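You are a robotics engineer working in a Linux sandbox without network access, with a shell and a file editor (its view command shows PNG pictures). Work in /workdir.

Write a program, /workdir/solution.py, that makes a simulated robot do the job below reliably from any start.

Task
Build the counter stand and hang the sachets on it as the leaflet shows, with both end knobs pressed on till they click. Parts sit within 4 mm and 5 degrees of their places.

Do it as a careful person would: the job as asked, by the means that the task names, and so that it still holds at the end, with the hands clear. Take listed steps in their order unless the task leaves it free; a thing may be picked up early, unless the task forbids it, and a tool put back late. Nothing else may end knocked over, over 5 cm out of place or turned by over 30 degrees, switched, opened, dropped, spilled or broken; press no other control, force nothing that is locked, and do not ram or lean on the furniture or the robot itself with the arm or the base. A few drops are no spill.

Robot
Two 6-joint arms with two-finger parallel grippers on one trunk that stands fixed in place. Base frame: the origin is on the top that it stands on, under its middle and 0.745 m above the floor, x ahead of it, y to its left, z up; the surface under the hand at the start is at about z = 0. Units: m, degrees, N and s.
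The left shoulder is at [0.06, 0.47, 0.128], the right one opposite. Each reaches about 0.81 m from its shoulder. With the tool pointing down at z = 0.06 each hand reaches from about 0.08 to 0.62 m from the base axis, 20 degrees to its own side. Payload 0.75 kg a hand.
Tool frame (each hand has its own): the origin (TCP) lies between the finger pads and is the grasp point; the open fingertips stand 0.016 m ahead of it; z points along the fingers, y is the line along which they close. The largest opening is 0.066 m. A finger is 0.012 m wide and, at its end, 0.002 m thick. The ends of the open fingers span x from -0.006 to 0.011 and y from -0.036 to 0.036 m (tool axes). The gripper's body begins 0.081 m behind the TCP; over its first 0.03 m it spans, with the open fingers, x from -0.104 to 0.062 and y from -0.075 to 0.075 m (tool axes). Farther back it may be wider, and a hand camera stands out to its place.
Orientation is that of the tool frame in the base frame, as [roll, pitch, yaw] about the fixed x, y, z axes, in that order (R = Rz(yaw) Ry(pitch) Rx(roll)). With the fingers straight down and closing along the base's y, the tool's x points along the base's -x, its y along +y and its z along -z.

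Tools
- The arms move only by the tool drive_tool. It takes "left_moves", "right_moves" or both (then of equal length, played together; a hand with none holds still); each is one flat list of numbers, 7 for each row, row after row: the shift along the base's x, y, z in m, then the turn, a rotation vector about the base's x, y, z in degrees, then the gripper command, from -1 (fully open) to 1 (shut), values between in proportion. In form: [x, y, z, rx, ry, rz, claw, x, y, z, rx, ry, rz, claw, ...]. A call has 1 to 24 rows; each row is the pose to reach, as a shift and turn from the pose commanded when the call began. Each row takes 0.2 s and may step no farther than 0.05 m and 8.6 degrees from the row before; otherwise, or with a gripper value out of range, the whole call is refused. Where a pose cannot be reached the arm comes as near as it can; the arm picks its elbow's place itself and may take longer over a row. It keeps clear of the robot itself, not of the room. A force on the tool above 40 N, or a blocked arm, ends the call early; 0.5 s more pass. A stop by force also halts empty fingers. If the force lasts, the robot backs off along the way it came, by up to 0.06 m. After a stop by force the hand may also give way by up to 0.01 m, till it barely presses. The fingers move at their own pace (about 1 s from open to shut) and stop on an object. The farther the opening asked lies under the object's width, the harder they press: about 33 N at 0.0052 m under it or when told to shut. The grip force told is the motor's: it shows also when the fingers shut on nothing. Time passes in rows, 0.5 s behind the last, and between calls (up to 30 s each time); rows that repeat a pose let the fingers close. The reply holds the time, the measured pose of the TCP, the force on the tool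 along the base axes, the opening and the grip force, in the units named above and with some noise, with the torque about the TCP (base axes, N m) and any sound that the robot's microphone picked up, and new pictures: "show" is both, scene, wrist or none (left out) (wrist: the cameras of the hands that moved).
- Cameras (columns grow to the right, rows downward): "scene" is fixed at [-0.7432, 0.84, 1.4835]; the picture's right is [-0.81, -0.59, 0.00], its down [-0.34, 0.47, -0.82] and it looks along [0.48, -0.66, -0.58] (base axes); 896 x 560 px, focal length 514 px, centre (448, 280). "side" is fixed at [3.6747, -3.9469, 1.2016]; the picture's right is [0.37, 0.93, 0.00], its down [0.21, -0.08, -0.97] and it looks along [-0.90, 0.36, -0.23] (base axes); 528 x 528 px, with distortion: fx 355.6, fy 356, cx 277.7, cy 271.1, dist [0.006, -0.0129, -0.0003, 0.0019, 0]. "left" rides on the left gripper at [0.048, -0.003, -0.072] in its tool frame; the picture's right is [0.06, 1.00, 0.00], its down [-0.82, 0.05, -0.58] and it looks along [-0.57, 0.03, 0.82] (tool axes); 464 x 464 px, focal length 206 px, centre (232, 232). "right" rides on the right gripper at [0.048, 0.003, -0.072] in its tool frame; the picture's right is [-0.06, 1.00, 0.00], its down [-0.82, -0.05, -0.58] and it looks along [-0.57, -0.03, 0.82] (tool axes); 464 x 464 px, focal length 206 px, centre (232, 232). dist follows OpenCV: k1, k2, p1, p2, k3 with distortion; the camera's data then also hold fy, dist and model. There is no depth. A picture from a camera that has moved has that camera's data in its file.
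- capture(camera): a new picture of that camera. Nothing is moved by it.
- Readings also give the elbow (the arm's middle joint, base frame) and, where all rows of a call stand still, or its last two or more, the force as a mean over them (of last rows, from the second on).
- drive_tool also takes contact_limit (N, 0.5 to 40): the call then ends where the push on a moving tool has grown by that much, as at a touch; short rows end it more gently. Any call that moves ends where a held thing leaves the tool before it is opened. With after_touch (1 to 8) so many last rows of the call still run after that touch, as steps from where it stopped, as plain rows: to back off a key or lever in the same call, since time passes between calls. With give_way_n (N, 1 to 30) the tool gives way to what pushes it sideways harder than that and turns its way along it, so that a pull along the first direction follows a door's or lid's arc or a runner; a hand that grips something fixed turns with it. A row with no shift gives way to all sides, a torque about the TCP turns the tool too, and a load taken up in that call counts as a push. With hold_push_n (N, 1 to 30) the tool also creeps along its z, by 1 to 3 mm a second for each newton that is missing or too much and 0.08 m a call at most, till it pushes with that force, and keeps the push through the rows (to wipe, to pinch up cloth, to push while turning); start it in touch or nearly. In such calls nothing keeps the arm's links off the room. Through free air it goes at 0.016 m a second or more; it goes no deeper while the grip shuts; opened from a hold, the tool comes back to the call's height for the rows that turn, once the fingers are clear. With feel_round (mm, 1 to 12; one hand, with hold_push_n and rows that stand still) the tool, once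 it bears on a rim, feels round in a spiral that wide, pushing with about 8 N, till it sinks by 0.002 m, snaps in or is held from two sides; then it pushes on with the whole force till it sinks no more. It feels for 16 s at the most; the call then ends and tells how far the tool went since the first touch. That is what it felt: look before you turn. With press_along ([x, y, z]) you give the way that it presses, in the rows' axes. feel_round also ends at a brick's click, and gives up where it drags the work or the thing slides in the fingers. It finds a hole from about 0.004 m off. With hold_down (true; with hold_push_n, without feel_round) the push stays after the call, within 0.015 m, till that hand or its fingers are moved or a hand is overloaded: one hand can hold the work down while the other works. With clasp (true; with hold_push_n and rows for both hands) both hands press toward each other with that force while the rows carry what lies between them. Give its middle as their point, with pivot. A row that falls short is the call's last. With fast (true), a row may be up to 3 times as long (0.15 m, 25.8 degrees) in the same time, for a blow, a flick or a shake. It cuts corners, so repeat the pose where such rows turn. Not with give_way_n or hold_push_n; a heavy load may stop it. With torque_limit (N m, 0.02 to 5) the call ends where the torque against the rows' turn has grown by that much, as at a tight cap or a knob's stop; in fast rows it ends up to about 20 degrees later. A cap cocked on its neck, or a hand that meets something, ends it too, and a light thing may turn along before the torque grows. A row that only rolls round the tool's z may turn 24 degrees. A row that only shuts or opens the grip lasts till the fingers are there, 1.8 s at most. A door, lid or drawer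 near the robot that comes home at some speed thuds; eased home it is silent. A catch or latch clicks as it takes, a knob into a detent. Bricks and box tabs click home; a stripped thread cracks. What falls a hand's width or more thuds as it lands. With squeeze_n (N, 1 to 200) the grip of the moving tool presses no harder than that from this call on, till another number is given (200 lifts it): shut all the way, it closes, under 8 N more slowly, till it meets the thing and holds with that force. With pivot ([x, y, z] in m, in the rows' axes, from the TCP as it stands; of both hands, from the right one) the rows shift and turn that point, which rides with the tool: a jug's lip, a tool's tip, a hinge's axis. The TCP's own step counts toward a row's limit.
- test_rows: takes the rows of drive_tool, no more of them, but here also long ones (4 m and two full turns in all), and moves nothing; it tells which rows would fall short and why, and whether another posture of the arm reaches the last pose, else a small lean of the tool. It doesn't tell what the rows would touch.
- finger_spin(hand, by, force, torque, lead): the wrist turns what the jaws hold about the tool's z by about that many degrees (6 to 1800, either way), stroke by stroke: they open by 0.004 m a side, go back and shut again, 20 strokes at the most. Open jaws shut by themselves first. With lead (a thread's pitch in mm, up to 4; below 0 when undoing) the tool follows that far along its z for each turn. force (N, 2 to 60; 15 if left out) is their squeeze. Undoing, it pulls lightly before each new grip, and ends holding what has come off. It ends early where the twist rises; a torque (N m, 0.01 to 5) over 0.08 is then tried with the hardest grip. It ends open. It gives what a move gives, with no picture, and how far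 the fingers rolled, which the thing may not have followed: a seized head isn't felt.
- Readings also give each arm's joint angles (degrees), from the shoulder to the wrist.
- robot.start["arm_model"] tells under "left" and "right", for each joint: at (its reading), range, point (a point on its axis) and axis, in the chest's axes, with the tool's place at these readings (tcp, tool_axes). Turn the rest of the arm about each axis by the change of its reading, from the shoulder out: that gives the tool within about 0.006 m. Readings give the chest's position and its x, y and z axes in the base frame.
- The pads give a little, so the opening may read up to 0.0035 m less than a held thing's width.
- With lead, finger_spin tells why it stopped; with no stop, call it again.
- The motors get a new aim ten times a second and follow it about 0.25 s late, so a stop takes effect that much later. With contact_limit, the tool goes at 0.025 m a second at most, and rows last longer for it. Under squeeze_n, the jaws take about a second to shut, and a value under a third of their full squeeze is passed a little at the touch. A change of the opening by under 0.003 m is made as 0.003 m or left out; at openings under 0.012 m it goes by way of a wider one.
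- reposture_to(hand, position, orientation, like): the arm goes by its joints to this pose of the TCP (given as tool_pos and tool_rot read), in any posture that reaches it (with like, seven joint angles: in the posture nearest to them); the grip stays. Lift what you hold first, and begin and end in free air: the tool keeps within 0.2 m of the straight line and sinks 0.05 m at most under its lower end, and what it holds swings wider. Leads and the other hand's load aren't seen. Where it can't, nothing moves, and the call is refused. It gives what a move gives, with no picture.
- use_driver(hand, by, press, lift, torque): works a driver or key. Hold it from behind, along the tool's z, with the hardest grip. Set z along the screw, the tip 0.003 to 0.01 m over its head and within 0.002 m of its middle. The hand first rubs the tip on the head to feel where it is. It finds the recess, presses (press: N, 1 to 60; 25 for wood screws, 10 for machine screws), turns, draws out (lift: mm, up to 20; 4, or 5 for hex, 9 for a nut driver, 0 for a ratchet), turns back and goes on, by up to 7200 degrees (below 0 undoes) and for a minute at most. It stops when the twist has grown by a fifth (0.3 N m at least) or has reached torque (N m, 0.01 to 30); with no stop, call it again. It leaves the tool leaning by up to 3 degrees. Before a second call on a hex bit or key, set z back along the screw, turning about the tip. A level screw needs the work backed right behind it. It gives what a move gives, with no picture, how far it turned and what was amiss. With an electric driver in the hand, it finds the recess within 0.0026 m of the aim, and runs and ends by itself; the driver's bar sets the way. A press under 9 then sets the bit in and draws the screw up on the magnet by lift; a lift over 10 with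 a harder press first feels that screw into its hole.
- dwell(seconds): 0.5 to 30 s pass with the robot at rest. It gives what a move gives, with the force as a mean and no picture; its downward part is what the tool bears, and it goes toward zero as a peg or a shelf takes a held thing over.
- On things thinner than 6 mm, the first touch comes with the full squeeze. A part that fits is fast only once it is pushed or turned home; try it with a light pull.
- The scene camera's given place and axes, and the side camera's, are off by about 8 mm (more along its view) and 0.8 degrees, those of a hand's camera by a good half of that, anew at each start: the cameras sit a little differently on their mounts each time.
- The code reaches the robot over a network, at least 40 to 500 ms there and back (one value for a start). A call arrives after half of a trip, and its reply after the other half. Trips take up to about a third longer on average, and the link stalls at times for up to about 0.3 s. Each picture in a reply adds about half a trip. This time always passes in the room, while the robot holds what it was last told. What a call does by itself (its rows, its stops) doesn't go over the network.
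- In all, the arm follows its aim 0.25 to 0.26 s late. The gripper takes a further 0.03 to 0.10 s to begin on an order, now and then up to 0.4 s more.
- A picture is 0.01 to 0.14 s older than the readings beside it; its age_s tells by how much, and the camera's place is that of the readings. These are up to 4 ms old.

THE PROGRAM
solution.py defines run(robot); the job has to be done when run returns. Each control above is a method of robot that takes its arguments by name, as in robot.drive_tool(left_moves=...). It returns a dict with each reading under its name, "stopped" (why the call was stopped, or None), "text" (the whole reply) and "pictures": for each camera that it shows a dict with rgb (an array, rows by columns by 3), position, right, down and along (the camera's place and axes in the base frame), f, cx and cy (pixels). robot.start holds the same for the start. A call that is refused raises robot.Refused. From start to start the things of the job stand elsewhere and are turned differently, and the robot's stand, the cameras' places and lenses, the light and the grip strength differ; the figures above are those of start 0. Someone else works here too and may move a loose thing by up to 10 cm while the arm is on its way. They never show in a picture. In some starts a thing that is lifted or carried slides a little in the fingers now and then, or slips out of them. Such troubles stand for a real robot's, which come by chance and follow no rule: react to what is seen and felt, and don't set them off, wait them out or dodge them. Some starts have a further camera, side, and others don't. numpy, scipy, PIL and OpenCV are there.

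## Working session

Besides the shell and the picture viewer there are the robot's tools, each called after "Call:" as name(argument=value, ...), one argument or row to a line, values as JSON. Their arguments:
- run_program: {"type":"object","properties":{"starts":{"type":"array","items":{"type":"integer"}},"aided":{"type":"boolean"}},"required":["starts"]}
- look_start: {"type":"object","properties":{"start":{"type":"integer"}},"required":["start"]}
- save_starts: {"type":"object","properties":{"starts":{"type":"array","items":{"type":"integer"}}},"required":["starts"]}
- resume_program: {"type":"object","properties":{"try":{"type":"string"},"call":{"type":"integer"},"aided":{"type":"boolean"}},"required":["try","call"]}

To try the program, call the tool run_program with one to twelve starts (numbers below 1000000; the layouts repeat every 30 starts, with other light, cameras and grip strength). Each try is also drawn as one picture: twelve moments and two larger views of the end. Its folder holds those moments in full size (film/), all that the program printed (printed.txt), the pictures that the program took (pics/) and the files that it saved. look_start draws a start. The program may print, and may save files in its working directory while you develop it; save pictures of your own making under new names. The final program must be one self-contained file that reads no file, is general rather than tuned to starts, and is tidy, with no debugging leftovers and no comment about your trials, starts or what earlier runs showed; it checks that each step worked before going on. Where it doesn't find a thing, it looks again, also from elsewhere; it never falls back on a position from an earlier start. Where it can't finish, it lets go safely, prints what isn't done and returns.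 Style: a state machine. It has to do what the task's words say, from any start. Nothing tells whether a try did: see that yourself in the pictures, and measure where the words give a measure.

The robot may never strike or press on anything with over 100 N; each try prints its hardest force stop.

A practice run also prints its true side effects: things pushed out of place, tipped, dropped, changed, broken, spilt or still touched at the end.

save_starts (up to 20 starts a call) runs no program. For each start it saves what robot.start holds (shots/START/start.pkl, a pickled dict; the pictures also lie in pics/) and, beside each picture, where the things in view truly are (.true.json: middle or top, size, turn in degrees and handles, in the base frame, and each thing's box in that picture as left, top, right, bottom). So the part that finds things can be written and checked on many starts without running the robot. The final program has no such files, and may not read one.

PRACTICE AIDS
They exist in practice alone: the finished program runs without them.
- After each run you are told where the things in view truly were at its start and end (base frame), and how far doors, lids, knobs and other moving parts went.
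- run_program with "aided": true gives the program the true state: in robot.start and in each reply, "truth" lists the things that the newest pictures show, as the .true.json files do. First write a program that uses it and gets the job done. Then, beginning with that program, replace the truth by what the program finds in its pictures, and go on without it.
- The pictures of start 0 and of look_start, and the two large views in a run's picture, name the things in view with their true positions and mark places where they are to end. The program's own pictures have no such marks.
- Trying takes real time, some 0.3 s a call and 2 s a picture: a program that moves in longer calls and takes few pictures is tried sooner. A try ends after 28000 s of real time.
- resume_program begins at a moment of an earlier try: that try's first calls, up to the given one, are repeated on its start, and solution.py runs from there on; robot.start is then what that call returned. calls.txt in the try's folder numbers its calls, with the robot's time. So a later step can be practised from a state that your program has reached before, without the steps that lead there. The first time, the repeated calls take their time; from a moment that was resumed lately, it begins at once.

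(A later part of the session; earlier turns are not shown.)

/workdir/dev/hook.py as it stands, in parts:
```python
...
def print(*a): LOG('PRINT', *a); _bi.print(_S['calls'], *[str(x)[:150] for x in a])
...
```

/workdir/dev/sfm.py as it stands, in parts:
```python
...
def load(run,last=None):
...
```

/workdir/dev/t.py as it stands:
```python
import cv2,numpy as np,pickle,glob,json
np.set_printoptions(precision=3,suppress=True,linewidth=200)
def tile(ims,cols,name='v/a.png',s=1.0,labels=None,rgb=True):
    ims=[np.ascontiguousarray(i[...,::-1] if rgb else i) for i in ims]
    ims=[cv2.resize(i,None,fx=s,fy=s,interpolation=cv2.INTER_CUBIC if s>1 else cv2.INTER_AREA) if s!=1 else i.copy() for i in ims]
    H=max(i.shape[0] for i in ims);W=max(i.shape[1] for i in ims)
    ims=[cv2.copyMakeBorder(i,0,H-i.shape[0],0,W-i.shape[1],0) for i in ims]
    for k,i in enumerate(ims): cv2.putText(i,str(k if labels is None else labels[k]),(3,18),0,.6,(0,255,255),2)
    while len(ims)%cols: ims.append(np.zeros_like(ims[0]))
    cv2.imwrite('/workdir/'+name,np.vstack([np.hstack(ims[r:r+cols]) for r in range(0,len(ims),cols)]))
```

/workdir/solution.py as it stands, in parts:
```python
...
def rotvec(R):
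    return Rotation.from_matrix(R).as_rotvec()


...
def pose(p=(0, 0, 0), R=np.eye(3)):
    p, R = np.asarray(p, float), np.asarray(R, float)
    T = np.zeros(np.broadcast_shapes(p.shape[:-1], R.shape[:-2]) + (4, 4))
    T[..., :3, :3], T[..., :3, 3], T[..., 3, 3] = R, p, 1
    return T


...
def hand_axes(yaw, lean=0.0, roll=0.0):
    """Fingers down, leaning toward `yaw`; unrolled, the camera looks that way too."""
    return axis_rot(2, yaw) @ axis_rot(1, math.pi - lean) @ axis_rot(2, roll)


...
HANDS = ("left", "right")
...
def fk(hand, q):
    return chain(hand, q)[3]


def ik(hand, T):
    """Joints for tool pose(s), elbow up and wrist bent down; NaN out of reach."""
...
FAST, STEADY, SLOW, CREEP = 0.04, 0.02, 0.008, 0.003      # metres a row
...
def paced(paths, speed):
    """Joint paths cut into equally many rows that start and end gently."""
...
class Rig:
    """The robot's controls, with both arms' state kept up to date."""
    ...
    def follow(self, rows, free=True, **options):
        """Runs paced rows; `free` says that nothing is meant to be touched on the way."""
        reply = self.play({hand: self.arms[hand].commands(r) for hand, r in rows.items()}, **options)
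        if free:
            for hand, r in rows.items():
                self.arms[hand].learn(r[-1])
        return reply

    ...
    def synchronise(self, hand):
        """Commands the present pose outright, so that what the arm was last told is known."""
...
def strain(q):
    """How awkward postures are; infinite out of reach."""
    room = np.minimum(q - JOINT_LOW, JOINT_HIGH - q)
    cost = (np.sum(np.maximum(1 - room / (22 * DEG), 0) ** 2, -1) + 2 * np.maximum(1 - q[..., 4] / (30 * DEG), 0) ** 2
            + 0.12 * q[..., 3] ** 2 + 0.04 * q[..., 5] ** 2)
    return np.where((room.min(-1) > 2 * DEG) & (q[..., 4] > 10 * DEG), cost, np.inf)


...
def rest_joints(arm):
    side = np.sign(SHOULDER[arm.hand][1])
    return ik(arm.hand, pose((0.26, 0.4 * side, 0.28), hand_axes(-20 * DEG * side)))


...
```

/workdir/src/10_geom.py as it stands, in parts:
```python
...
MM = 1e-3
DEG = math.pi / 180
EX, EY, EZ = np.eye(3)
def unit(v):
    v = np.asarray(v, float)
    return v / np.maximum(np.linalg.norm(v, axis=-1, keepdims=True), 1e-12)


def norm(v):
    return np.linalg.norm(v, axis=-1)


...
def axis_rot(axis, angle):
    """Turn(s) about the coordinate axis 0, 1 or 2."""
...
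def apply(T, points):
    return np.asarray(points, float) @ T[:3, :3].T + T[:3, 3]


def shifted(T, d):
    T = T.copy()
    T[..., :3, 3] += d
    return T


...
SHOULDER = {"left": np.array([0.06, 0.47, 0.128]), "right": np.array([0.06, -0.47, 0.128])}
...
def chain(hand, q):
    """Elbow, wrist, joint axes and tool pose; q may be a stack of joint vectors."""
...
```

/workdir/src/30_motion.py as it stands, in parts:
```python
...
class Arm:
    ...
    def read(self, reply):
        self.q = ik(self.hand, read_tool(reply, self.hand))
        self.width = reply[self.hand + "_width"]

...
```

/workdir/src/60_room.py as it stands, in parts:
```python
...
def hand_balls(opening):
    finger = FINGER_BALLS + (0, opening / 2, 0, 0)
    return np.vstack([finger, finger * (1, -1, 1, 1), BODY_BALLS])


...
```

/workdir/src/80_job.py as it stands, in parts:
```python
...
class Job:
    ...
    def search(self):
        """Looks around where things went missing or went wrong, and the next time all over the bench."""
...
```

```bash
cd /workdir && awk '$1>=679 && $1<=691' runs/024_start6/log.txt | cut -c1-260; awk '$1>=679 && $1<=691' runs/024_start6/err.txt | cut -c1-260;  echo; awk '$1>=591 && $1<=604' runs/024_start7/log.txt | cut -c1-260; awk '$1>=591 && $1<=604' runs/024_start7/err.txt | cut -c1-260; sed -n 593,604p runs/024_start7/calls.txt | cut -c1-200; python dev/sh.py 024_6 683 685 024_7 596 598 2>&1 | tail -1; ls runs/024_start6/s | sort -n | awk '$1+0>675 && $1+0<700' | xargs; ls runs/024_start7/s | sort -n | awk '$1+0>585 && $1+0<610' | xargs
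```

```text
679 1346   saw r stand 0.80 40 [0.8 0.3 -0.4] 0.43
679 1346   saw l stand 0.60 51 [-0.9 1.3 -1.5] 1.48
679 1346   saw r red rail 0.69 73 [0.2 -1.0 0.1] 1.13
679 1346   saw l red rail 0.42 33 [-0.7 0.8 -1.0] 1.12
679 1346   saw r yellow header 0.89 64 [0.3 -1.1 -0.4] 0.79
679 1346   saw l yellow header 0.61 24 [-0.4 1.0 -0.8] 1.04
679 1346   saw worth 118.47 5.25
679 1346   saw l yellow header 0.68 47 [-1.4 1.2 -1.5] 0.59
679 1346   saw r yellow header 0.92 63 [0.3 0.2 -0.5] 0.92
679 1346   saw l red rail 0.42 33 [-0.4 1.6 -1.0] 0.62
679 1346   saw r red rail 0.66 72 [0.2 -0.7 -0.1] 1.38
679 1346   saw l stand 0.54 53 [-0.8 1.4 -1.6] 0.75
679 1346   saw r stand 0.79 41 [0.5 -0.7 -0.4] 0.85
679 1346   saw worth 128.24 5.96
679 1346   aligned stand [-0.1 0.3 0.0] right [0.5 -1.2 -0.5] left [-0.5 1.2 -1.5] red rail [-0.1 0.1 0.5] yellow header [-0.2 -0.5 -0.3]
679 1346 left [-0.1 0.2 0.2 0.1 0.2 0.6] 0.26
679 1346 == choose
679 1346 == pick left gold knob [108.0 16.0] lean 45 cost 3.22
682 1357 sight gold knob 0.72 32 0.90 [-0.0 -0.8 0.1] 83.95
684 1360 sight gold knob 0.67 36 0.91 [-0.1 -0.1 0.2] 83.89
689 1368 grip 0.00 20.00 [-3.4 12.0 19.8]
691 1371 PRINT Trouble: the fingers did not close on the gold knob
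691 1371 == recover
691 1371 == choose
691 1371 == search
681 left 1.000 1.000 1.000 1.000 -1.000 1.000 0.339 -0.468 0.103 0.067 -0.366 0.461 0.260 0.052 -0.069 0.056 0.069 -0.064 -0.067 0.053 0.121 -0.073 -0.023 -0.183 -81.051 -21.648 155.589 51.072 55.057 60.700 -0.603 0.180 -0.700
683 left -1.000 1.000 1.000 1.000 -1.000 -1.000 0.121 0.238 0.106 0.328 -0.090 -0.196 0.320 -0.049 -0.061 0.062 -0.104 0.035 0.084 -0.201 0.141 -0.059 -0.092 0.066 -80.848 -16.576 158.701 57.790 48.666 53.152 -0.561 -0.633 0.764
685 left -1.000 1.000 1.000 1.000 -1.000 -1.000 -0.261 5.806 1.149 6.512 -2.990 -8.989 0.344 -0.021 -0.052 0.119 -0.122 -0.004 0.094 -0.131 0.163 0.083 -0.100 0.050 -80.816 -9.410 160.554 66.197 43.979 42.045 -0.247 1.124 18.125
686 left -1.000 1.000 1.000 1.000 -1.000 -1.000 0.131 7.258 0.780 8.061 -4.210 -11.032 0.255 0.123 0.092 0.263 -0.482 -0.364 0.059 0.229 0.523 0.443 -0.244 -0.094 -80.816 -9.410 160.554 66.197 43.979 42.045 -1.847 6.124 20.825
687 left 1.000 1.000 1.000 1.000 -1.000 -1.000 0.299 7.684 0.729 9.428 -4.696 -12.902 0.282 0.267 0.236 0.407 -0.600 -0.600 0.069 0.589 0.600 0.600 -0.388 -0.238 -80.816 -9.410 160.554 66.197 43.979 42.045 -3.747 8.824 20.725
688 left 1.000 1.000 1.000 1.000 -1.000 -1.000 -0.207 8.323 0.160 10.115 -4.416 -14.280 0.329 0.411 0.380 0.551 -0.600 -0.600 0.188 0.600 0.600 0.600 -0.532 -0.382 -80.816 -9.410 160.554 66.197 43.979 42.045 -4.547 13.224 19.325
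691 left 1.000 -1.000 -1.000 -1.000 1.000 1.000 0.146 -6.526 -4.933 -4.748 6.384 10.375 0.311 0.555 0.392 0.600 -0.600 -0.600 0.142 0.600 0.600 0.600 -0.600 -0.526 -80.398 -29.697 155.416 46.116 59.105 73.020 -2.463 10.720 -36.346

591 908   saw r stand 0.53 109 [1.4 1.1 -1.1] 0.62
591 908   saw l stand 0.63 123 [0.9 -0.7 -0.4] 0.80
591 908   saw r red rail 0.62 47 [0.5 -0.6 -1.0] 1.25
591 908   saw l red rail 0.56 65 [-0.3 -0.1 0.2] 1.99
591 908   saw r green sachet 0.45 64 [0.6 -1.7 -1.0] 0.54
591 908   saw l green sachet 0.52 70 [-0.6 -0.3 0.5] 1.84
591 908   saw worth 104.65 4.18
591 908   saw l green sachet 0.68 69 [2.2 -1.3 -0.4] 0.52
591 908   saw r green sachet 0.36 61 [0.9 -1.6 -0.6] 2.49
591 908   saw l red rail 0.59 64 [0.1 0.5 0.4] 0.85
591 908   saw r red rail 0.62 50 [0.5 -0.1 -1.3] 1.07
591 908   saw l stand 0.63 123 [0.4 0.1 0.0] 0.93
591 908   saw r stand 0.57 106 [0.6 -0.5 -0.6] 0.99
591 908   saw worth 113.62 2.83
591 908   aligned stand [0.5 -0.1 0.0] right [0.2 -0.3 -1.1] left [-0.0 0.3 0.3] red rail [-0.2 0.3 -0.0] green sachet [0.4 -0.6 -0.2]
591 908 left [-0.3 0.2 1.1] 0.85
591 908 == choose
591 908 == pick left blue sachet [84.0 72.0] lean 70 cost 5.13
595 920 sight blue sachet 0.91 72 0.36 [0.9 0.3 0.9] 90.91
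597 921 sight blue sachet 0.91 72 0.37 [-0.0 -0.2 0.1] 90.68
602 936 grip 0.00 44.00 [-9.0 -9.9 64.9]
604 941 PRINT Trouble: the fingers did not close on the blue sachet
604 941 == recover
604 941 == choose
604 941 == search
593 left 1.000 1.000 1.000 -1.000 -1.000 1.000 0.519 2.134 1.800 -0.964 -3.323 2.764 -0.000 0.012 -0.087 -0.015 0.008 0.232 -0.000 0.031 -0.035 -0.037 0.003 0.093 33.156 -32.926 155.051 -23.062 61.034 -81.576 0.434 -0.350 13.122
596 left -1.000 1.000 1.000 -1.000 -1.000 1.000 -0.406 6.934 4.476 -2.426 -10.179 5.376 0.000 0.000 0.000 0.000 0.000 0.000 0.000 0.000 0.000 0.000 0.000 0.000 32.462 -27.957 157.722 -24.660 53.947 -78.534 0.123 0.505 36.848
598 left 1.000 1.000 1.000 -1.000 -1.000 1.000 0.486 13.113 6.757 -5.725 -18.049 11.243 -0.205 0.144 0.144 -0.360 -0.360 0.144 -0.082 0.360 0.360 -0.144 -0.144 0.360 32.144 -21.852 160.231 -27.783 46.244 -73.744 -1.537 -2.735 60.563
599 left 1.000 1.000 1.000 -1.000 -1.000 1.000 -0.084 14.057 6.662 -5.605 -19.747 11.774 -0.098 0.288 0.288 -0.600 -0.600 0.288 0.186 0.600 0.600 -0.288 -0.288 0.600 32.144 -21.852 160.231 -27.783 46.244 -73.744 -5.637 -5.235 62.963
600 left -1.000 1.000 1.000 -1.000 -1.000 1.000 0.135 14.171 6.683 -5.383 -20.655 11.541 -0.105 0.432 0.432 -0.600 -0.600 0.432 0.170 0.600 0.600 -0.432 -0.432 0.600 32.144 -21.852 160.231 -27.783 46.244 -73.744 -7.337 -8.235 63.863
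601 left 1.000 1.000 1.000 -1.000 -1.000 1.000 -0.103 14.819 6.894 -5.621 -21.653 12.187 -0.077 0.576 0.576 -0.600 -0.600 0.576 0.180 0.600 0.600 -0.576 -0.576 0.600 32.144 -21.852 160.231 -27.783 46.244 -73.744 -9.037 -8.435 66.363
604 left -1.000 -1.000 -1.000 1.000 1.000 -1.000 0.068 3.106 10.196 0.724 -14.688 6.231 -0.086 0.600 0.600 -0.600 -0.600 0.600 0.160 0.600 0.600 -0.600 -0.600 0.600 32.086 -41.487 145.902 -20.728 79.297 -91.139 -8.706 -9.641 61.983
593 919.1 s drive_tool
594 919.9 s reposture_to
595 920.1 s capture
596 921.0 s drive_tool
597 921.2 s capture
598 922.9 s drive_tool
599 925.3 s drive_tool
600 927.8 s drive_tool
601 930.9 s drive_tool
602 935.9 s drive_tool
603 937.9 s drive_tool
604 940.8 s drive_tool
FileNotFoundError: [Errno 2] No such file or directory: '/workdir/runs/024_start6/s/683.pkl'
679.pkl 682.pkl 684.pkl
587.pkl 591.pkl 595.pkl 597.pkl
```

```bash
cd /workdir && cat > /tmp/e.py <<'E'
exec(open('/workdir/dev/u.py').read())
rows=[]
for f in glob.glob('/workdir/runs/02[2-9]*/err.txt'):
    for l in open(f):
        w=l.split(); x=np.array(w[2:],float); rows.append((f.split('/')[3],int(w[0]),w[1],x[6:12],x[24:30],x[30:33]))
print(len(rows))
def feats(h,q):
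    e,w,ax,T=chain(h,q); S=SHOULDER[h]
    out={}
    B=hand_balls(.04); C=apply(T,B[:,:3])
    def seg(P,a,b):
        t=np.clip((P-a)@(b-a)/((b-a)@(b-a)),0,1); return norm(P-(a+t[:,None]*(b-a)))
    d=seg(C,S*(1,1,0),S)-B[:,3]; out['hand-col']=d.min()/MM; out['ball']=B[d.argmin(),:3]/MM
    up=S+axis_rot(2,q[0])@axis_rot(1,q[1])@np.array([0,0,.3])
    d=seg(C,S,up)-B[:,3]; out['hand-up']=d.min()/MM
    out['wrist-S']=norm(w-S)/MM; out['wrist-col']=seg(w[None],S*(1,1,0),S)[0]/MM;out['wz']=w[2]/MM
    ax=np.linspace(w,T[:3,3],20); out['axis-col']=seg(ax,S*(1,1,0),S).min()/MM
    return out
for r,c,h,miss,goal,d in rows:
    q=(goal-miss)*DEG; f=feats(h,q)
    if np.abs(miss).max()>2 or f['hand-col']<85 or f['hand-up']<65:
        print(r[4:],c,h[0],'miss %.1f'%np.abs(miss).max(),np.round(q/DEG).astype(int),{k:np.round(v).astype(int).tolist() for k,v in f.items()})
E
python /tmp/e.py | sed 's/: /:/g; s/, /,/g' | awk '!s[$1 int($2/12)]++ || $5>2' | cut -c1-210 | head -70
```

```text
3314
start11 376 r miss 0.2 [ 51 -28 155   2  50  64] {'hand-col':82,'ball':[9,-62,-90],'hand-up':82,'wrist-S':190,'wrist-col':190,'wz':242,'axis-col':158}
start11 378 r miss 6.8 [ 51 -28 155   2  49  64] {'hand-col':82,'ball':[9,-62,-90],'hand-up':82,'wrist-S':188,'wrist-col':188,'wz':240,'axis-col':159}
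start11 379 r miss 9.2 [ 51 -29 155   2  51  64] {'hand-col':80,'ball':[9,-62,-90],'hand-up':80,'wrist-S':190,'wrist-col':190,'wz':244,'axis-col':157}
start11 380 r miss 13.3 [ 51 -31 154   2  55  64] {'hand-col':77,'ball':[9,-62,-90],'hand-up':77,'wrist-S':195,'wrist-col':195,'wz':254,'axis-col':153}
start11 381 r miss 16.4 [ 51 -33 153   2  58  64] {'hand-col':76,'ball':[9,-62,-90],'hand-up':76,'wrist-S':199,'wrist-col':199,'wz':262,'axis-col':151}
start11 384 r miss 12.1 [ 51 -41 139   2  83  64] {'hand-col':114,'ball':[12,-28,-23],'hand-up':114,'wrist-S':267,'wrist-col':267,'wz':351,'axis-col':143}
start11 385 r miss 9.9 [ 69 -47 119  -5 102  54] {'hand-col':166,'ball':[7,-22,14],'hand-up':166,'wrist-S':357,'wrist-col':357,'wz':468,'axis-col':191}
start11 397 r miss 0.1 [ 51 -32 152   3  57  64] {'hand-col':84,'ball':[9,-62,-90],'hand-up':84,'wrist-S':206,'wrist-col':206,'wz':265,'axis-col':160}
start11 401 r miss 6.6 [ 51 -27 155   2  48  63] {'hand-col':83,'ball':[9,-62,-90],'hand-up':84,'wrist-S':188,'wrist-col':188,'wz':237,'axis-col':160}
start11 402 r miss 6.6 [ 51 -27 155   2  48  63] {'hand-col':83,'ball':[9,-62,-90],'hand-up':83,'wrist-S':188,'wrist-col':188,'wz':236,'axis-col':160}
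start11 403 r miss 8.9 [ 51 -28 155   3  51  63] {'hand-col':80,'ball':[9,-62,-90],'hand-up':80,'wrist-S':189,'wrist-col':189,'wz':241,'axis-col':157}
start11 404 r miss 13.1 [ 50 -30 154   3  55  64] {'hand-col':77,'ball':[9,-62,-90],'hand-up':77,'wrist-S':195,'wrist-col':195,'wz':252,'axis-col':154}
start11 407 r miss 9.7 [ 51 -39 141   3  78  65] {'hand-col':114,'ball':[20,-33,-50],'hand-up':113,'wrist-S':256,'wrist-col':256,'wz':335,'axis-col':151}
start11 408 r miss 7.7 [ 69 -47 121  -5 100  54] {'hand-col':163,'ball':[7,-22,14],'hand-up':163,'wrist-S':349,'wrist-col':349,'wz':459,'axis-col':188}
start11 421 r miss 0.6 [ 71 -35 155 -14  57  92] {'hand-col':70,'ball':[9,-62,-90],'hand-up':70,'wrist-S':190,'wrist-col':190,'wz':260,'axis-col':150}
start11 423 r miss 2.3 [ 69 -32 156 -15  52  92] {'hand-col':71,'ball':[9,-62,-90],'hand-up':71,'wrist-S':182,'wrist-col':182,'wz':244,'axis-col':150}
start11 425 r miss 10.0 [ 69 -32 156 -15  51  92] {'hand-col':71,'ball':[9,-62,-90],'hand-up':71,'wrist-S':181,'wrist-col':181,'wz':244,'axis-col':150}
start11 426 r miss 13.5 [ 69 -34 155 -14  55  91] {'hand-col':69,'ball':[9,-62,-90],'hand-up':69,'wrist-S':186,'wrist-col':186,'wz':253,'axis-col':149}
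start11 427 r miss 15.8 [ 70 -35 155 -14  57  91] {'hand-col':68,'ball':[9,-62,-90],'hand-up':68,'wrist-S':189,'wrist-col':189,'wz':258,'axis-col':147}
start11 428 r miss 17.8 [ 69 -36 154 -14  59  90] {'hand-col':68,'ball':[9,-62,-90],'hand-up':68,'wrist-S':192,'wrist-col':192,'wz':263,'axis-col':146}
start11 431 r miss 12.4 [ 69 -43 139 -14  84  82] {'hand-col':119,'ball':[16,-30,-35],'hand-up':119,'wrist-S':268,'wrist-col':268,'wz':358,'axis-col':151}
start11 432 r miss 10.1 [ 73 -43 117  -8 102  71] {'hand-col':178,'ball':[7,-22,14],'hand-up':177,'wrist-S':367,'wrist-col':367,'wz':472,'axis-col':205}
start11 444 r miss 0.2 [ 69 -35 154 -13  56  90] {'hand-col':72,'ball':[9,-62,-90],'hand-up':72,'wrist-S':192,'wrist-col':192,'wz':261,'axis-col':151}
start11 448 r miss 9.9 [ 67 -31 156 -13  50  89] {'hand-col':72,'ball':[9,-62,-90],'hand-up':72,'wrist-S':181,'wrist-col':181,'wz':243,'axis-col':152}
start11 449 r miss 14.7 [ 68 -34 156 -13  55  89] {'hand-col':68,'ball':[9,-62,-90],'hand-up':68,'wrist-S':185,'wrist-col':185,'wz':253,'axis-col':147}
start11 450 r miss 18.4 [ 69 -35 154 -14  59  90] {'hand-col':68,'ball':[9,-62,-90],'hand-up':68,'wrist-S':191,'wrist-col':191,'wz':262,'axis-col':146}
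start11 451 r miss 21.8 [ 70 -37 154 -14  62  89] {'hand-col':67,'ball':[9,-62,-90],'hand-up':67,'wrist-S':196,'wrist-col':196,'wz':269,'axis-col':143}
start11 454 r miss 15.7 [ 76 -44 137 -14  90  87] {'hand-col':115,'ball':[7,-22,14],'hand-up':115,'wrist-S':276,'wrist-col':276,'wz':370,'axis-col':142}
start11 455 r miss 12.7 [ 78 -43 115 -10 105  75] {'hand-col':181,'ball':[7,-22,14],'hand-up':179,'wrist-S':373,'wrist-col':373,'wz':480,'axis-col':207}
start11 469 r miss 0.4 [  50  -31  151    5   58 -117] {'hand-col':84,'ball':[-9,62,-90],'hand-up':84,'wrist-S':207,'wrist-col':207,'wz':264,'axis-col':160}
start11 473 r miss 5.4 [  52  -26  156    4   48 -117] {'hand-col':81,'ball':[-9,62,-90],'hand-up':82,'wrist-S':186,'wrist-col':186,'wz':232,'axis-col':159}
start11 474 r miss 5.3 [  52  -26  156    4   48 -117] {'hand-col':81,'ball':[-9,62,-90],'hand-up':82,'wrist-S':185,'wrist-col':185,'wz':232,'axis-col':158}
start11 475 r miss 5.3 [  52  -26  156    4   47 -117] {'hand-col':81,'ball':[-9,62,-90],'hand-up':81,'wrist-S':185,'wrist-col':185,'wz':232,'axis-col':158}
start11 476 r miss 5.7 [  52  -26  156    4   48 -117] {'hand-col':80,'ball':[-9,62,-90],'hand-up':81,'wrist-S':185,'wrist-col':185,'wz':232,'axis-col':158}
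start11 478 r miss 4.6 [  52  -35  147    4   67 -115] {'hand-col':96,'ball':[-9,62,-90],'hand-up':96,'wrist-S':230,'wrist-col':230,'wz':298,'axis-col':160}
start11 482 r miss 5.0 [ 92   5 122 -78 102 127] {'hand-col':253,'ball':[9,-62,-90],'hand-up':223,'wrist-S':346,'wrist-col':346,'wz':240,'axis-col':332}
start4 404 r miss 0.4 [-23 -49 139  18 109 -68] {'hand-col':84,'ball':[7,-22,14],'hand-up':81,'wrist-S':265,'wrist-col':265,'wz':368,'axis-col':95}
start8 725 r miss 0.2 [ 11 -26 154   2  55  -7] {'hand-col':84,'ball':[50,0,-86],'hand-up':84,'wrist-S':194,'wrist-col':194,'wz':240,'axis-col':149}
start9 784 r miss 2.0 [ 95  43  31 -72  95  26] {'hand-col':526,'ball':[50,0,-86],'hand-up':288,'wrist-S':597,'wrist-col':597,'wz':388,'axis-col':591}
start3 128 l miss 3.6 [-20 -27 102   0 103   0] {'hand-col':259,'ball':[7,-22,14],'hand-up':240,'wrist-S':424,'wrist-col':424,'wz':497,'axis-col':273}
start7 593 l miss 3.3 [ 33 -35 153 -22  64 -84] {'hand-col':72,'ball':[-9,62,-90],'hand-up':72,'wrist-S':197,'wrist-col':197,'wz':266,'axis-col':147}
start7 596 l miss 10.2 [ 33 -35 153 -22  64 -84] {'hand-col':73,'ball':[-9,62,-90],'hand-up':73,'wrist-S':197,'wrist-col':197,'wz':266,'axis-col':147}
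start7 598 l miss 18.0 [ 32 -35 153 -22  64 -85] {'hand-col':72,'ball':[-9,62,-90],'hand-up':72,'wrist-S':196,'wrist-col':196,'wz':265,'axis-col':146}
start7 599 l miss 19.7 [ 32 -36 154 -22  66 -86] {'hand-col':70,'ball':[-9,62,-90],'hand-up':70,'wrist-S':196,'wrist-col':196,'wz':267,'axis-col':142}
start7 600 l miss 20.7 [ 32 -36 154 -22  67 -85] {'hand-col':69,'ball':[-9,62,-90],'hand-up':69,'wrist-S':196,'wrist-col':196,'wz':267,'axis-col':141}
start7 601 l miss 21.7 [ 32 -37 153 -22  68 -86] {'hand-col':69,'ball':[-9,62,-90],'hand-up':69,'wrist-S':197,'wrist-col':197,'wz':270,'axis-col':139}
start7 604 l miss 14.7 [ 32 -45 136 -21  94 -97] {'hand-col':131,'ball':[-6,28,-23],'hand-up':131,'wrist-S':282,'wrist-col':282,'wz':378,'axis-col':150}
start7 605 l miss 14.1 [ 29 -50 118 -11 105 -39] {'hand-col':168,'ball':[7,22,14],'hand-up':167,'wrist-S':361,'wrist-col':361,'wz':479,'axis-col':195}
start7 617 l miss 3.0 [ 34 -34 153 -22  64 -83] {'hand-col':74,'ball':[-9,62,-90],'hand-up':74,'wrist-S':199,'wrist-col':199,'wz':266,'axis-col':149}
start7 620 l miss 9.8 [ 33 -34 153 -22  64 -83] {'hand-col':74,'ball':[-9,62,-90],'hand-up':74,'wrist-S':198,'wrist-col':198,'wz':265,'axis-col':149}
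start7 622 l miss 18.4 [ 33 -34 153 -22  65 -84] {'hand-col':73,'ball':[-9,62,-90],'hand-up':73,'wrist-S':198,'wrist-col':198,'wz':266,'axis-col':147}
start7 623 l miss 19.7 [ 33 -35 153 -22  66 -84] {'hand-col':72,'ball':[-9,62,-90],'hand-up':72,'wrist-S':198,'wrist-col':198,'wz':266,'axis-col':145}
start7 624 l miss 21.1 [ 33 -36 153 -22  67 -84] {'hand-col':70,'ball':[-9,62,-90],'hand-up':70,'wrist-S':198,'wrist-col':198,'wz':269,'axis-col':141}
start7 625 l miss 21.8 [ 32 -36 153 -22  68 -85] {'hand-col':70,'ball':[-9,62,-90],'hand-up':70,'wrist-S':198,'wrist-col':198,'wz':269,'axis-col':140}
start7 628 l miss 14.8 [ 32 -44 135 -21  94 -95] {'hand-col':131,'ball':[-1,22,14],'hand-up':131,'wrist-S':285,'wrist-col':285,'wz':378,'axis-col':151}
start7 629 l miss 14.1 [ 28 -50 118 -10 104 -38] {'hand-col':168,'ball':[7,22,14],'hand-up':168,'wrist-S':361,'wrist-col':361,'wz':479,'axis-col':195}
start7 641 l miss 3.6 [ 33 -35 153 -22  65 -84] {'hand-col':72,'ball':[-9,62,-90],'hand-up':72,'wrist-S':197,'wrist-col':197,'wz':267,'axis-col':146}
start7 644 l miss 10.6 [ 33 -35 153 -22  65 -84] {'hand-col':72,'ball':[-9,62,-90],'hand-up':72,'wrist-S':197,'wrist-col':197,'wz':266,'axis-col':147}
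start7 646 l miss 19.6 [ 33 -36 153 -22  66 -85] {'hand-col':71,'ball':[-9,62,-90],'hand-up':71,'wrist-S':198,'wrist-col':198,'wz':268,'axis-col':144}
start7 647 l miss 20.8 [ 32 -36 153 -22  67 -85] {'hand-col':69,'ball':[-9,62,-90],'hand-up':69,'wrist-S':197,'wrist-col':197,'wz':269,'axis-col':141}
start7 648 l miss 21.9 [ 32 -37 153 -22  68 -85] {'hand-col':69,'ball':[-9,62,-90],'hand-up':69,'wrist-S':197,'wrist-col':197,'wz':270,'axis-col':139}
start7 649 l miss 22.6 [ 32 -37 153 -22  69 -86] {'hand-col':69,'ball':[-9,62,-90],'hand-up':69,'wrist-S':198,'wrist-col':198,'wz':272,'axis-col':138}
start7 652 l miss 15.6 [ 31 -45 135 -22  96 -98] {'hand-col':132,'ball':[-1,22,14],'hand-up':132,'wrist-S':287,'wrist-col':287,'wz':385,'axis-col':151}
start7 653 l miss 15.0 [ 27 -50 117 -10 105 -41] {'hand-col':170,'ball':[7,22,14],'hand-up':169,'wrist-S':365,'wrist-col':365,'wz':483,'axis-col':197}
start7 665 l miss 3.3 [ 34 -35 153 -22  64 -83] {'hand-col':73,'ball':[-9,62,-90],'hand-up':73,'wrist-S':198,'wrist-col':198,'wz':266,'axis-col':148}
start7 668 l miss 10.4 [ 34 -34 153 -22  64 -83] {'hand-col':73,'ball':[-9,62,-90],'hand-up':73,'wrist-S':198,'wrist-col':198,'wz':265,'axis-col':148}
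start7 670 l miss 19.1 [ 33 -35 153 -22  65 -83] {'hand-col':71,'ball':[-9,62,-90],'hand-up':71,'wrist-S':198,'wrist-col':198,'wz':267,'axis-col':145}
start7 671 l miss 19.6 [ 33 -35 153 -23  66 -83] {'hand-col':71,'ball':[-9,62,-90],'hand-up':71,'wrist-S':198,'wrist-col':198,'wz':265,'axis-col':145}
start7 672 l miss 20.9 [ 32 -36 153 -22  67 -84] {'hand-col':70,'ball':[-9,62,-90],'hand-up':70,'wrist-S':197,'wrist-col':197,'wz':268,'axis-col':141}
```

```bash
cd /workdir && grep -n "class ArmModel" -A62 src/20_calib.py | head -90; cat > dev/e_probe.py <<'E'
def probe(robot):
    import pickle
    rig=Rig(robot); rng=np.random.default_rng(1); out=[]
    rig.follow(paced({h:[a.q,rest_joints(a)] for h,a in rig.arms.items()},FAST))
    for h in HANDS: rig.synchronise(h)
    while len(out)<420:
        h=HANDS[len(out)%2]; side=np.sign(SHOULDER[h][1]); az=rng.uniform(-95,60)*DEG*side
        R=hand_axes(rng.uniform(-np.pi,np.pi),rng.uniform(0,50)*DEG,rng.choice([0,np.pi,rng.uniform(-3,3)])); z=rng.uniform(.005,.13)
        P=np.array([pose(np.r_[SHOULDER[h][:2]+r*np.array([np.cos(az),np.sin(az)]),z],R) for r in .31-.01*np.arange(24)])
        q=ik(h,P)
        if not np.isfinite(strain(q[:8])).all(): continue
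        B=fk(h,rig.arms[h].command)
        rows=np.column_stack([P[:,:3,3]-B[:3,3],rotvec(P[:,:3,:3]@B[:3,:3].T)/DEG,-np.ones(24)])
        try: r=robot.test_rows(**{h+'_moves':rows.ravel().tolist()}); t=r['text']
        except robot.Refused as e: t='REF '+str(e)
        out.append((h,P,t))
    pickle.dump(out,open('probe.pkl','wb'))
def run(robot): probe(robot)
E
{ for f in src/*.py; do cat $f; echo; echo; done; cat dev/e_probe.py; } > solution.py; python -m py_compile solution.py
```

```text
5:class ArmModel:
6-    """Turns read poses into true ones and back."""
7-    OFFSET, TILT, SHIFT, CAM_SHIFT, CAM_TURN, FLEX = (
8-        slice(0, 6), slice(6, 8), slice(8, 11), slice(11, 14), slice(14, 17), slice(17, 20))
9-    SIGMA = np.r_[[2 * DEG] * 6, [0.5 * DEG] * 2, [0.7 * MM] * 3, [4 * MM] * 3, [0.3 * DEG] * 3,
10-                  [0.05 * DEG, 0.1 * DEG, 0.2 * DEG]]
11-
12-    def __init__(self, hand, nominal_mount):
13-        self.hand = hand
14-        self.nominal_mount = nominal_mount
15-        self.params = np.zeros(len(self.SIGMA))
16-
17-    def base(self, params):
18-        R = rot([*params[self.TILT], 0])
19-        return shifted(turned(np.eye(4), R, SHOULDER[self.hand]), params[self.SHIFT])
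20-
21-    def mount(self, params=None):
22-        params = self.params if params is None else params
23-        return pose(self.nominal_mount[:3, 3] + params[self.CAM_SHIFT],
24-                    rot(params[self.CAM_TURN]) @ self.nominal_mount[:3, :3])
25-
26-    def offsets(self, q, params):
27-        flex = np.zeros(6)
28-        flex[[1, 2, 4]] = params[self.FLEX]
29-        return params[self.OFFSET] + flex * gravity_torque(self.hand, q)
30-
31-    def tool(self, q, params=None):
32-        """True tool pose at read joints q."""
33-        params = self.params if params is None else params
34-        return self.base(params) @ fk(self.hand, q + self.offsets(q, params))
35-
36-    def limbs(self, q):
37-        """True elbow, wrist and tool pose at read joints q."""
38-        elbow, wrist, _, tool = chain(self.hand, q + self.params[self.OFFSET])
39-        base = self.base(self.params)
40-        return apply(base, elbow), apply(base, wrist), base @ tool
41-
42-    def rough_joints(self, T):
43-        """Read joints for true tool pose(s), leaving out the flex."""
44-        return ik(self.hand, inv(self.base(self.params)) @ T) - self.params[self.OFFSET]
45-
46-    def joints(self, T):
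47-        q = self.rough_joints(T)
48-        return q + self.params[self.OFFSET] - self.offsets(q, self.params)
49-
50-
51-class View:
52-    """One picture from a hand camera with the arm's state when it was taken."""
53-
54-    def __init__(self, model, picture, width):
55-        self.model, self.hand, self.width = model, model.hand, width
56-        self.rgb = np.ascontiguousarray(picture["rgb"])
57-        self.f = float(picture["f"])
58-        self.centre = np.array([picture["cx"], picture["cy"]]) - 0.5
59-        self.read = read_camera(picture)
60-        self.gain = np.ones(3, np.float32)
61-        self.screens = []
62-        self.place()
63-
64-    def place(self):
65-        self.q = ik(self.hand, self.read @ inv(self.model.nominal_mount))
66-        self.tool = self.model.tool(self.q)
67-        self.set_camera(self.tool @ self.model.mount())
```

Call:
run_program(
  starts=[7],
)

```text
start 7: the program ran to its end; ended at 63 s after 423 calls; force stops 0; side effects: none; picture: runs/025_start7/film.png
truly, at the start (base frame, m): stand foot middle [0.354, -0.027, 0.016], turned -179.0 degrees; post middle [0.177, 0.108, 0.015], turned 136.0 degrees; post middle [0.264, -0.193, 0.076], turned -2.0 degrees; peg rail middle [0.42, 0.3, 0.015], turned -90.0 degrees; hazelnut sachet middle [0.278, 0.235, 0.053], turned 3.0 degrees; pistachio sachet middle [0.23, -0.27, 0.053], turned 34.0 degrees; chickpea sachet middle [0.211, 0.496, 0.009], turned -148.0 degrees; raisin sachet middle [0.292, -0.418, 0.053], turned -80.0 degrees; post middle [0.328, 0.527, 0.015], turned 3.0 degrees; post middle [0.229, -0.398, 0.076], turned 157.0 degrees; peg rail middle [0.414, -0.309, 0.015], turned -90.0 degrees; raisin sachet middle [0.331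, 0.336, 0.053], turned -90.0 degrees; chickpea sachet middle [0.324, -0.345, 0.053], turned -90.0 degrees; pistachio sachet middle [0.292, -0.267, 0.053], turned 61.0 degrees; hazelnut sachet middle [0.331, 0.192, 0.053], turned -90.0 degrees; header sign middle [0.481, -0.308, 0.039], turned -90.0 degrees
truly, at the end (base frame, m): stand foot middle [0.354, -0.027, 0.016], turned -179.0 degrees; post middle [0.177, 0.108, 0.015], turned 136.0 degrees; post middle [0.264, -0.193, 0.076], turned -2.0 degrees; peg rail middle [0.42, 0.3, 0.015], turned -90.0 degrees; hazelnut sachet middle [0.278, 0.235, 0.053], turned 3.0 degrees; pistachio sachet middle [0.23, -0.27, 0.053], turned 34.0 degrees; chickpea sachet middle [0.211, 0.496, 0.009], turned -148.0 degrees; raisin sachet middle [0.292, -0.418, 0.053], turned -80.0 degrees; post middle [0.328, 0.527, 0.015], turned 3.0 degrees; post middle [0.229, -0.398, 0.076], turned 157.0 degrees; peg rail middle [0.414, -0.309, 0.015], turned -90.0 degrees; raisin sachet middle [0.331, 0.336, 0.053], turned -90.0 degrees; chickpea sachet middle [0.324, -0.345, 0.053], turned -90.0 degrees; pistachio sachet middle [0.292, -0.267, 0.053], turned 61.0 degrees; hazelnut sachet middle [0.331, 0.192, 0.053], turned -90.0 degrees; header sign middle [0.481, -0.308, 0.039], turned -90.0 degrees
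```

```bash
cd /workdir && python - <<'E'
import pickle,re,collections
L=pickle.load(open('runs/025_start7/probe.pkl','rb'))
for h,P,t in L[:5]: print(h,t[:700]); print()
print(collections.Counter(re.sub(r'[-\d.]+','N',t)[:150] for h,P,t in L).most_common(12))
E
```

```text
left left hand would fall short: row 18, 19, 20, 21, 22, 23, 24 (row 18: the arm would meet the robot's body; short by 0.012 m and 0.0 degrees; no clear posture reaches the last pose from here)

right right hand would fall short: row 13, 14, 15, 16, 17, 18, 19, 20, 21, 22, 23, 24 (row 13: the arm would meet the robot's body; short by 0.012 m and 0.0 degrees; no clear posture reaches the last pose from here)

left left hand would fall short: row 15, 16, 17, 18, 19, 20, 21, 22, 23, 24 (row 15: the arm would meet the robot's body; short by 0.011 m and 0.0 degrees; no clear posture reaches the last pose from here)

right right hand would fall short: row 18, 19, 20, 21, 22, 23, 24 (row 18: the arm would meet the robot's body; short by 0.009 m and 0.0 degrees; no clear posture reaches the last pose from here)

left left hand would fall short: row 1, 2, 3, 4, 18, 19, 20, 21, 22, 23, 24 (row 1: the arm would meet the robot's body; short by 0.02 m and 6.0 degrees; no clear posture reaches the last pose from here)

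[("left hand would fall short: row N, N, N, N, N, N, N, N (row N: the arm would meet the robot's body; short by N m and N degrees; no clear posture reach", 34), ("left hand would fall short: row N, N, N, N, N, N, N (row N: the arm would meet the robot's body; short by N m and N degrees; no clear posture reaches ", 29), ('right hand would fall short: row N, N, N, N, N, N, N, N, N, N, N, N, N, N, N, N, N, N, N, N, N, N, N, N (row N: joint N at its end (N is at the should', 25), ("right hand would fall short: row N, N, N, N, N, N, N (row N: the arm would meet the robot's body; short by N m and N degrees; no clear posture reaches", 24), ("right hand would fall short: row N, N, N, N, N, N, N, N, N (row N: the arm would meet the robot's body; short by N m and N degrees; no clear posture r", 24), ("right hand would fall short: row N, N, N, N, N, N, N, N (row N: the arm would meet the robot's body; short by N m and N degrees; no clear posture reac", 23), ("left hand would fall short: row N, N, N, N, N, N (row N: the arm would meet the robot's body; short by N m and N degrees; no clear posture reaches the", 22), ("right hand would fall short: row N, N, N, N, N, N, N, N, N, N (row N: the arm would meet the robot's body; short by N m and N degrees; no clear postur", 20), ("left hand would fall short: row N, N, N, N, N, N, N, N, N, N (row N: the arm would meet the robot's body; short by N m and N degrees; no clear posture", 19), ('left hand would fall short: row N, N, N, N, N, N, N, N, N, N, N, N, N, N, N, N, N, N, N, N, N, N, N, N (row N: joint N at its end (N is at the shoulde', 19), ("left hand would fall short: row N, N, N, N, N, N, N, N, N (row N: the arm would meet the robot's body; short by N m and N degrees; no clear posture re", 19), ("right hand would fall short: row N, N,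 N, N, N, N (row N: the arm would meet the robot's body; short by N m and N degrees; no clear posture reaches th", 16)]
```

```bash
cd /workdir && cat > /tmp/e.py <<'E'
exec(open('/workdir/dev/u.py').read())
import re,collections
L=pickle.load(open('runs/025_start7/probe.pkl','rb'))
B=[]
for h,P,t in L:
    m=re.search(r'short: row ([\d, ]+) \(row \d+: (.*?); short by ([\d.]+) m and ([\d.]+)',t)
    if not m: continue
    rows=[int(x) for x in m[1].split(',')]
    if rows[0]<3 or 'body' not in m[2]: continue
    k=rows[0]-1; d=unit(P[k-1][:3,3]-P[k][:3,3]); T=shifted(P[k],d*float(m[3]))
    B.append((h,T,ik(h,T),float(m[3]),float(m[4])))
print(len(B),collections.Counter(re.search(r'\(row \d+: (.*?);',t)[1][:40] for h,P,t in L if '(row' in t))
def seg(P,a,b):
    t=np.clip((P-a)@(b-a)/((b-a)@(b-a)),0,1); return norm(P-(a+t[:,None]*(b-a)))
F=[]
for h,T,q,s,dg in B:
    e,w,ax,_=chain(h,q); S=SHOULDER[h]; up=S+axis_rot(2,q[0])@axis_rot(1,q[1])@np.array([0,0,.3])
    Bl=hand_balls(.066); C=apply(T,Bl[:,:3]); d=seg(C,S*(1,1,0),S)-Bl[:,3]
    axp=apply(T,np.outer(np.linspace(0,-.2,21),EZ)); da=seg(axp,S*(1,1,0),S)
    F.append([s/MM,dg,q[1]/DEG,q[2]/DEG,d.min()/MM,(seg(C,S,up)-Bl[:,3]).min()/MM,da.min()/MM,da.argmin()*10,seg(axp,S,up).min()/MM,norm(w-S)/MM,*Bl[d.argmin(),:3]/MM,T[2,3]/MM])
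F=np.array(F); np.set_printoptions(suppress=True,linewidth=200)
print('short deg q1 q2 handcol handup axiscol where axisup wristS ball z')
print(np.round(np.nanpercentile(F,[0,10,50,90,100],axis=0)))
print(np.round(F[np.argsort(F[:,4])][::8]).astype(int))
pickle.dump(B,open('/tmp/B.pkl','wb'))
E
python /tmp/e.py
```

```text
362 Counter({"the arm would meet the robot's body": 364, 'joint 6 at its end (1 is at the shoulder': 44})
short deg q1 q2 handcol handup axiscol where axisup wristS ball z
[[   3.    0.  -77.  131.   26.   26.   80.    0.   80.  114.  -98.  -62. -210.    6.]
 [   4.    0.  -50.  141.   51.   51.  104.    0.  104.  166.  -98.  -62. -120.   18.]
 [   8.    0.  -23.  151.   92.   92.  148.    0.  154.  209.    7.    0.  -90.   64.]
 [  12.    0.   -3.  159.  115.  120.  174.  130.  181.  258.   50.   62.   14.  112.]
 [  14.    0.   12.  170.  121.  141.  212.  200.  212.  303.   50.   62.   14.  130.]]
[[   5    0  -37  159   26   26  146  110  146  170  -98    0 -120   68]
 [  10    0  -56  157   34   34  130   80  130  178  -98    0 -120  103]
 [   9    0  -59  154   43   43  103   40  103  191   20   46  -50  110]
 [   6    0  -56  154   48   48   94   30   94  194  -14   46  -50  105]
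 [   5    0  -34  159   51   51  147  120  147  166  -98    0 -120   82]
 [   9    0  -49  151   52   52  108   20  108  207   20  -46  -50  112]
 [   4    0  -49  155   56   55  126   60  126  189  -98    0 -120   92]
 [   5    0  -21  158   58   60  160  140  160  172  -98    0 -120   12]
 [  13    0  -34  147   61   61  103    0  103  230   -6   41  -23  121]
 [  11    0  -29  151   63   63  119   30  119  209    3   46  -50  108]
 [  10    0  -14  141   66   70   90    0   92  257    7   34   14  110]
 [   9    0  -13  143   70   74  109    0  112  245    7  -34   14  102]
 [  13    0  -23  154   73   73  123    0  140  193   50    0  -86   35]
 [  11    0  -33  155   74   74  141   70  141  190   50    0  -86   58]
 [   9    0  -18  154   76   78  176  130  176  191  -98    0 -120   43]
 [   4    0  -30  155   81   81  159  100  159  189   -9  -62  -90   63]
 [  13    0  -37  149   82   82  143    0  143  220   -9   62  -90   95]
 [  10    0  -37  153   83   83  152   70  152  198    9  -62  -90   77]
 [  12    0  -36  163   86   87  140  160  140  145    9  -62  -90   64]
 [  13    0  -34  147   87   87  143    0  144  227   -9  -62  -90  100]
 [   8    0  -25  153   88   88  169  100  169  198   -9   62  -90   52]
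 [   8    0  -27  152   90   90  170   90  170  201    9  -62  -90   53]
 [   5    0  -30  149   91   91  165    0  165  220    9   62  -90   74]
 [   9    0  -29  147   94   94  159    0  161  228   -9   62  -90   83]
 [  11    0  -25  149   95   90  161    0  162  216  -98    0 -120   68]
 [   7    0  -29  148   95   95  147    0  151  225  -14  -46  -50   79]
 [  12    0   -5  150   96   99  122    0  162  214   50    0  -86    6]
 [   8    0  -24  155   97   97  171  120  171  191    9   62  -90   43]
 [   7    0  -17  153   98   99  178  110  178  200   -9   62  -90   36]
 [   5    0  -27  147   99   99  145    0  151  229  -14   46  -50   76]
 [  12    0   -9  161  100  110  159  200  158  159  -98    0 -120    6]
 [  12    0  -28  143  102  102  152    0  155  247   20  -46  -50   98]
 [   6    0  -13  146  104  104  156    0  167  235   20   46  -50   61]
 [  12    0  -18  155  105  109  178  130  178  189    9   62  -90   14]
 [  10    0  -17  158  106  114  162  140  162  171   50    0  -86   25]
 [   3    0  -14  143  107  107  153    0  161  247  -14  -46  -50   76]
 [   4    0   -2  145  108  108  164    0  174  240    9   62  -90   60]
 [  11    0   -5  148  109  106  151    0  177  223  -98    0 -120   16]
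 [  11    0  -24  142  110  110  151    0  155  252   20   46  -50   93]
 [  10    0    0  161  111  109  157  200  156  157    0    0 -210   13]
 [  12    0   -8  148  114  116  172    0  189  221    9  -62  -90   14]
 [   4    0   -3  143  115  115  154    0  185  246   -9   62  -90   18]
 [  10    0    0  135  116  128  130    0  139  288    7  -34   14   79]
 [  11    0    3  144  118  121  161    0  194  244   20   46  -50    8]
 [   4    0    5  140  119  122  154    0  182  262   -1  -34   14   30]
 [   9    0  -16  140  120  120  149    0  156  260   20   46  -50   80]]
```

```bash
cd /workdir && cat > /tmp/e2.py <<'E'
exec(open('/workdir/dev/u.py').read())
B=pickle.load(open('/tmp/B.pkl','rb'))
im=np.full((900,1500,3),255,np.uint8)
for h,T,q,s,dg in B:
    sg=np.sign(SHOULDER[h][1]); col=(255,0,0) if h=='left' else (0,0,255)
    P=apply(T,np.outer([0,-.09,-.2],EZ))-SHOULDER[h]*(1,1,0); P[:,1]*=sg
    px=np.int32(np.column_stack([400-P[:,1]*1500,550-P[:,0]*1500]))
    cv2.polylines(im,[px],False,(200,200,200),1); cv2.circle(im,tuple(px[0]),2,col,-1); cv2.circle(im,tuple(px[1]),2,(0,160,0),-1)
    px=np.int32(np.column_stack([950+norm(P[:,:2])*1500,850-P[:,2]*1500]))
    cv2.polylines(im,[px],False,(200,200,200),1); cv2.circle(im,tuple(px[0]),2,col,-1); cv2.circle(im,tuple(px[1]),2,(0,160,0),-1)
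cv2.circle(im,(400,550),4,(0,0,0),-1); cv2.circle(im,(400,550),150,(0,0,0),1); cv2.circle(im,(950,850-192),4,(0,0,0),-1)
cv2.imwrite('v/a.png',im[...,::-1])
E
python /tmp/e2.py
```

```text
(no output)
```

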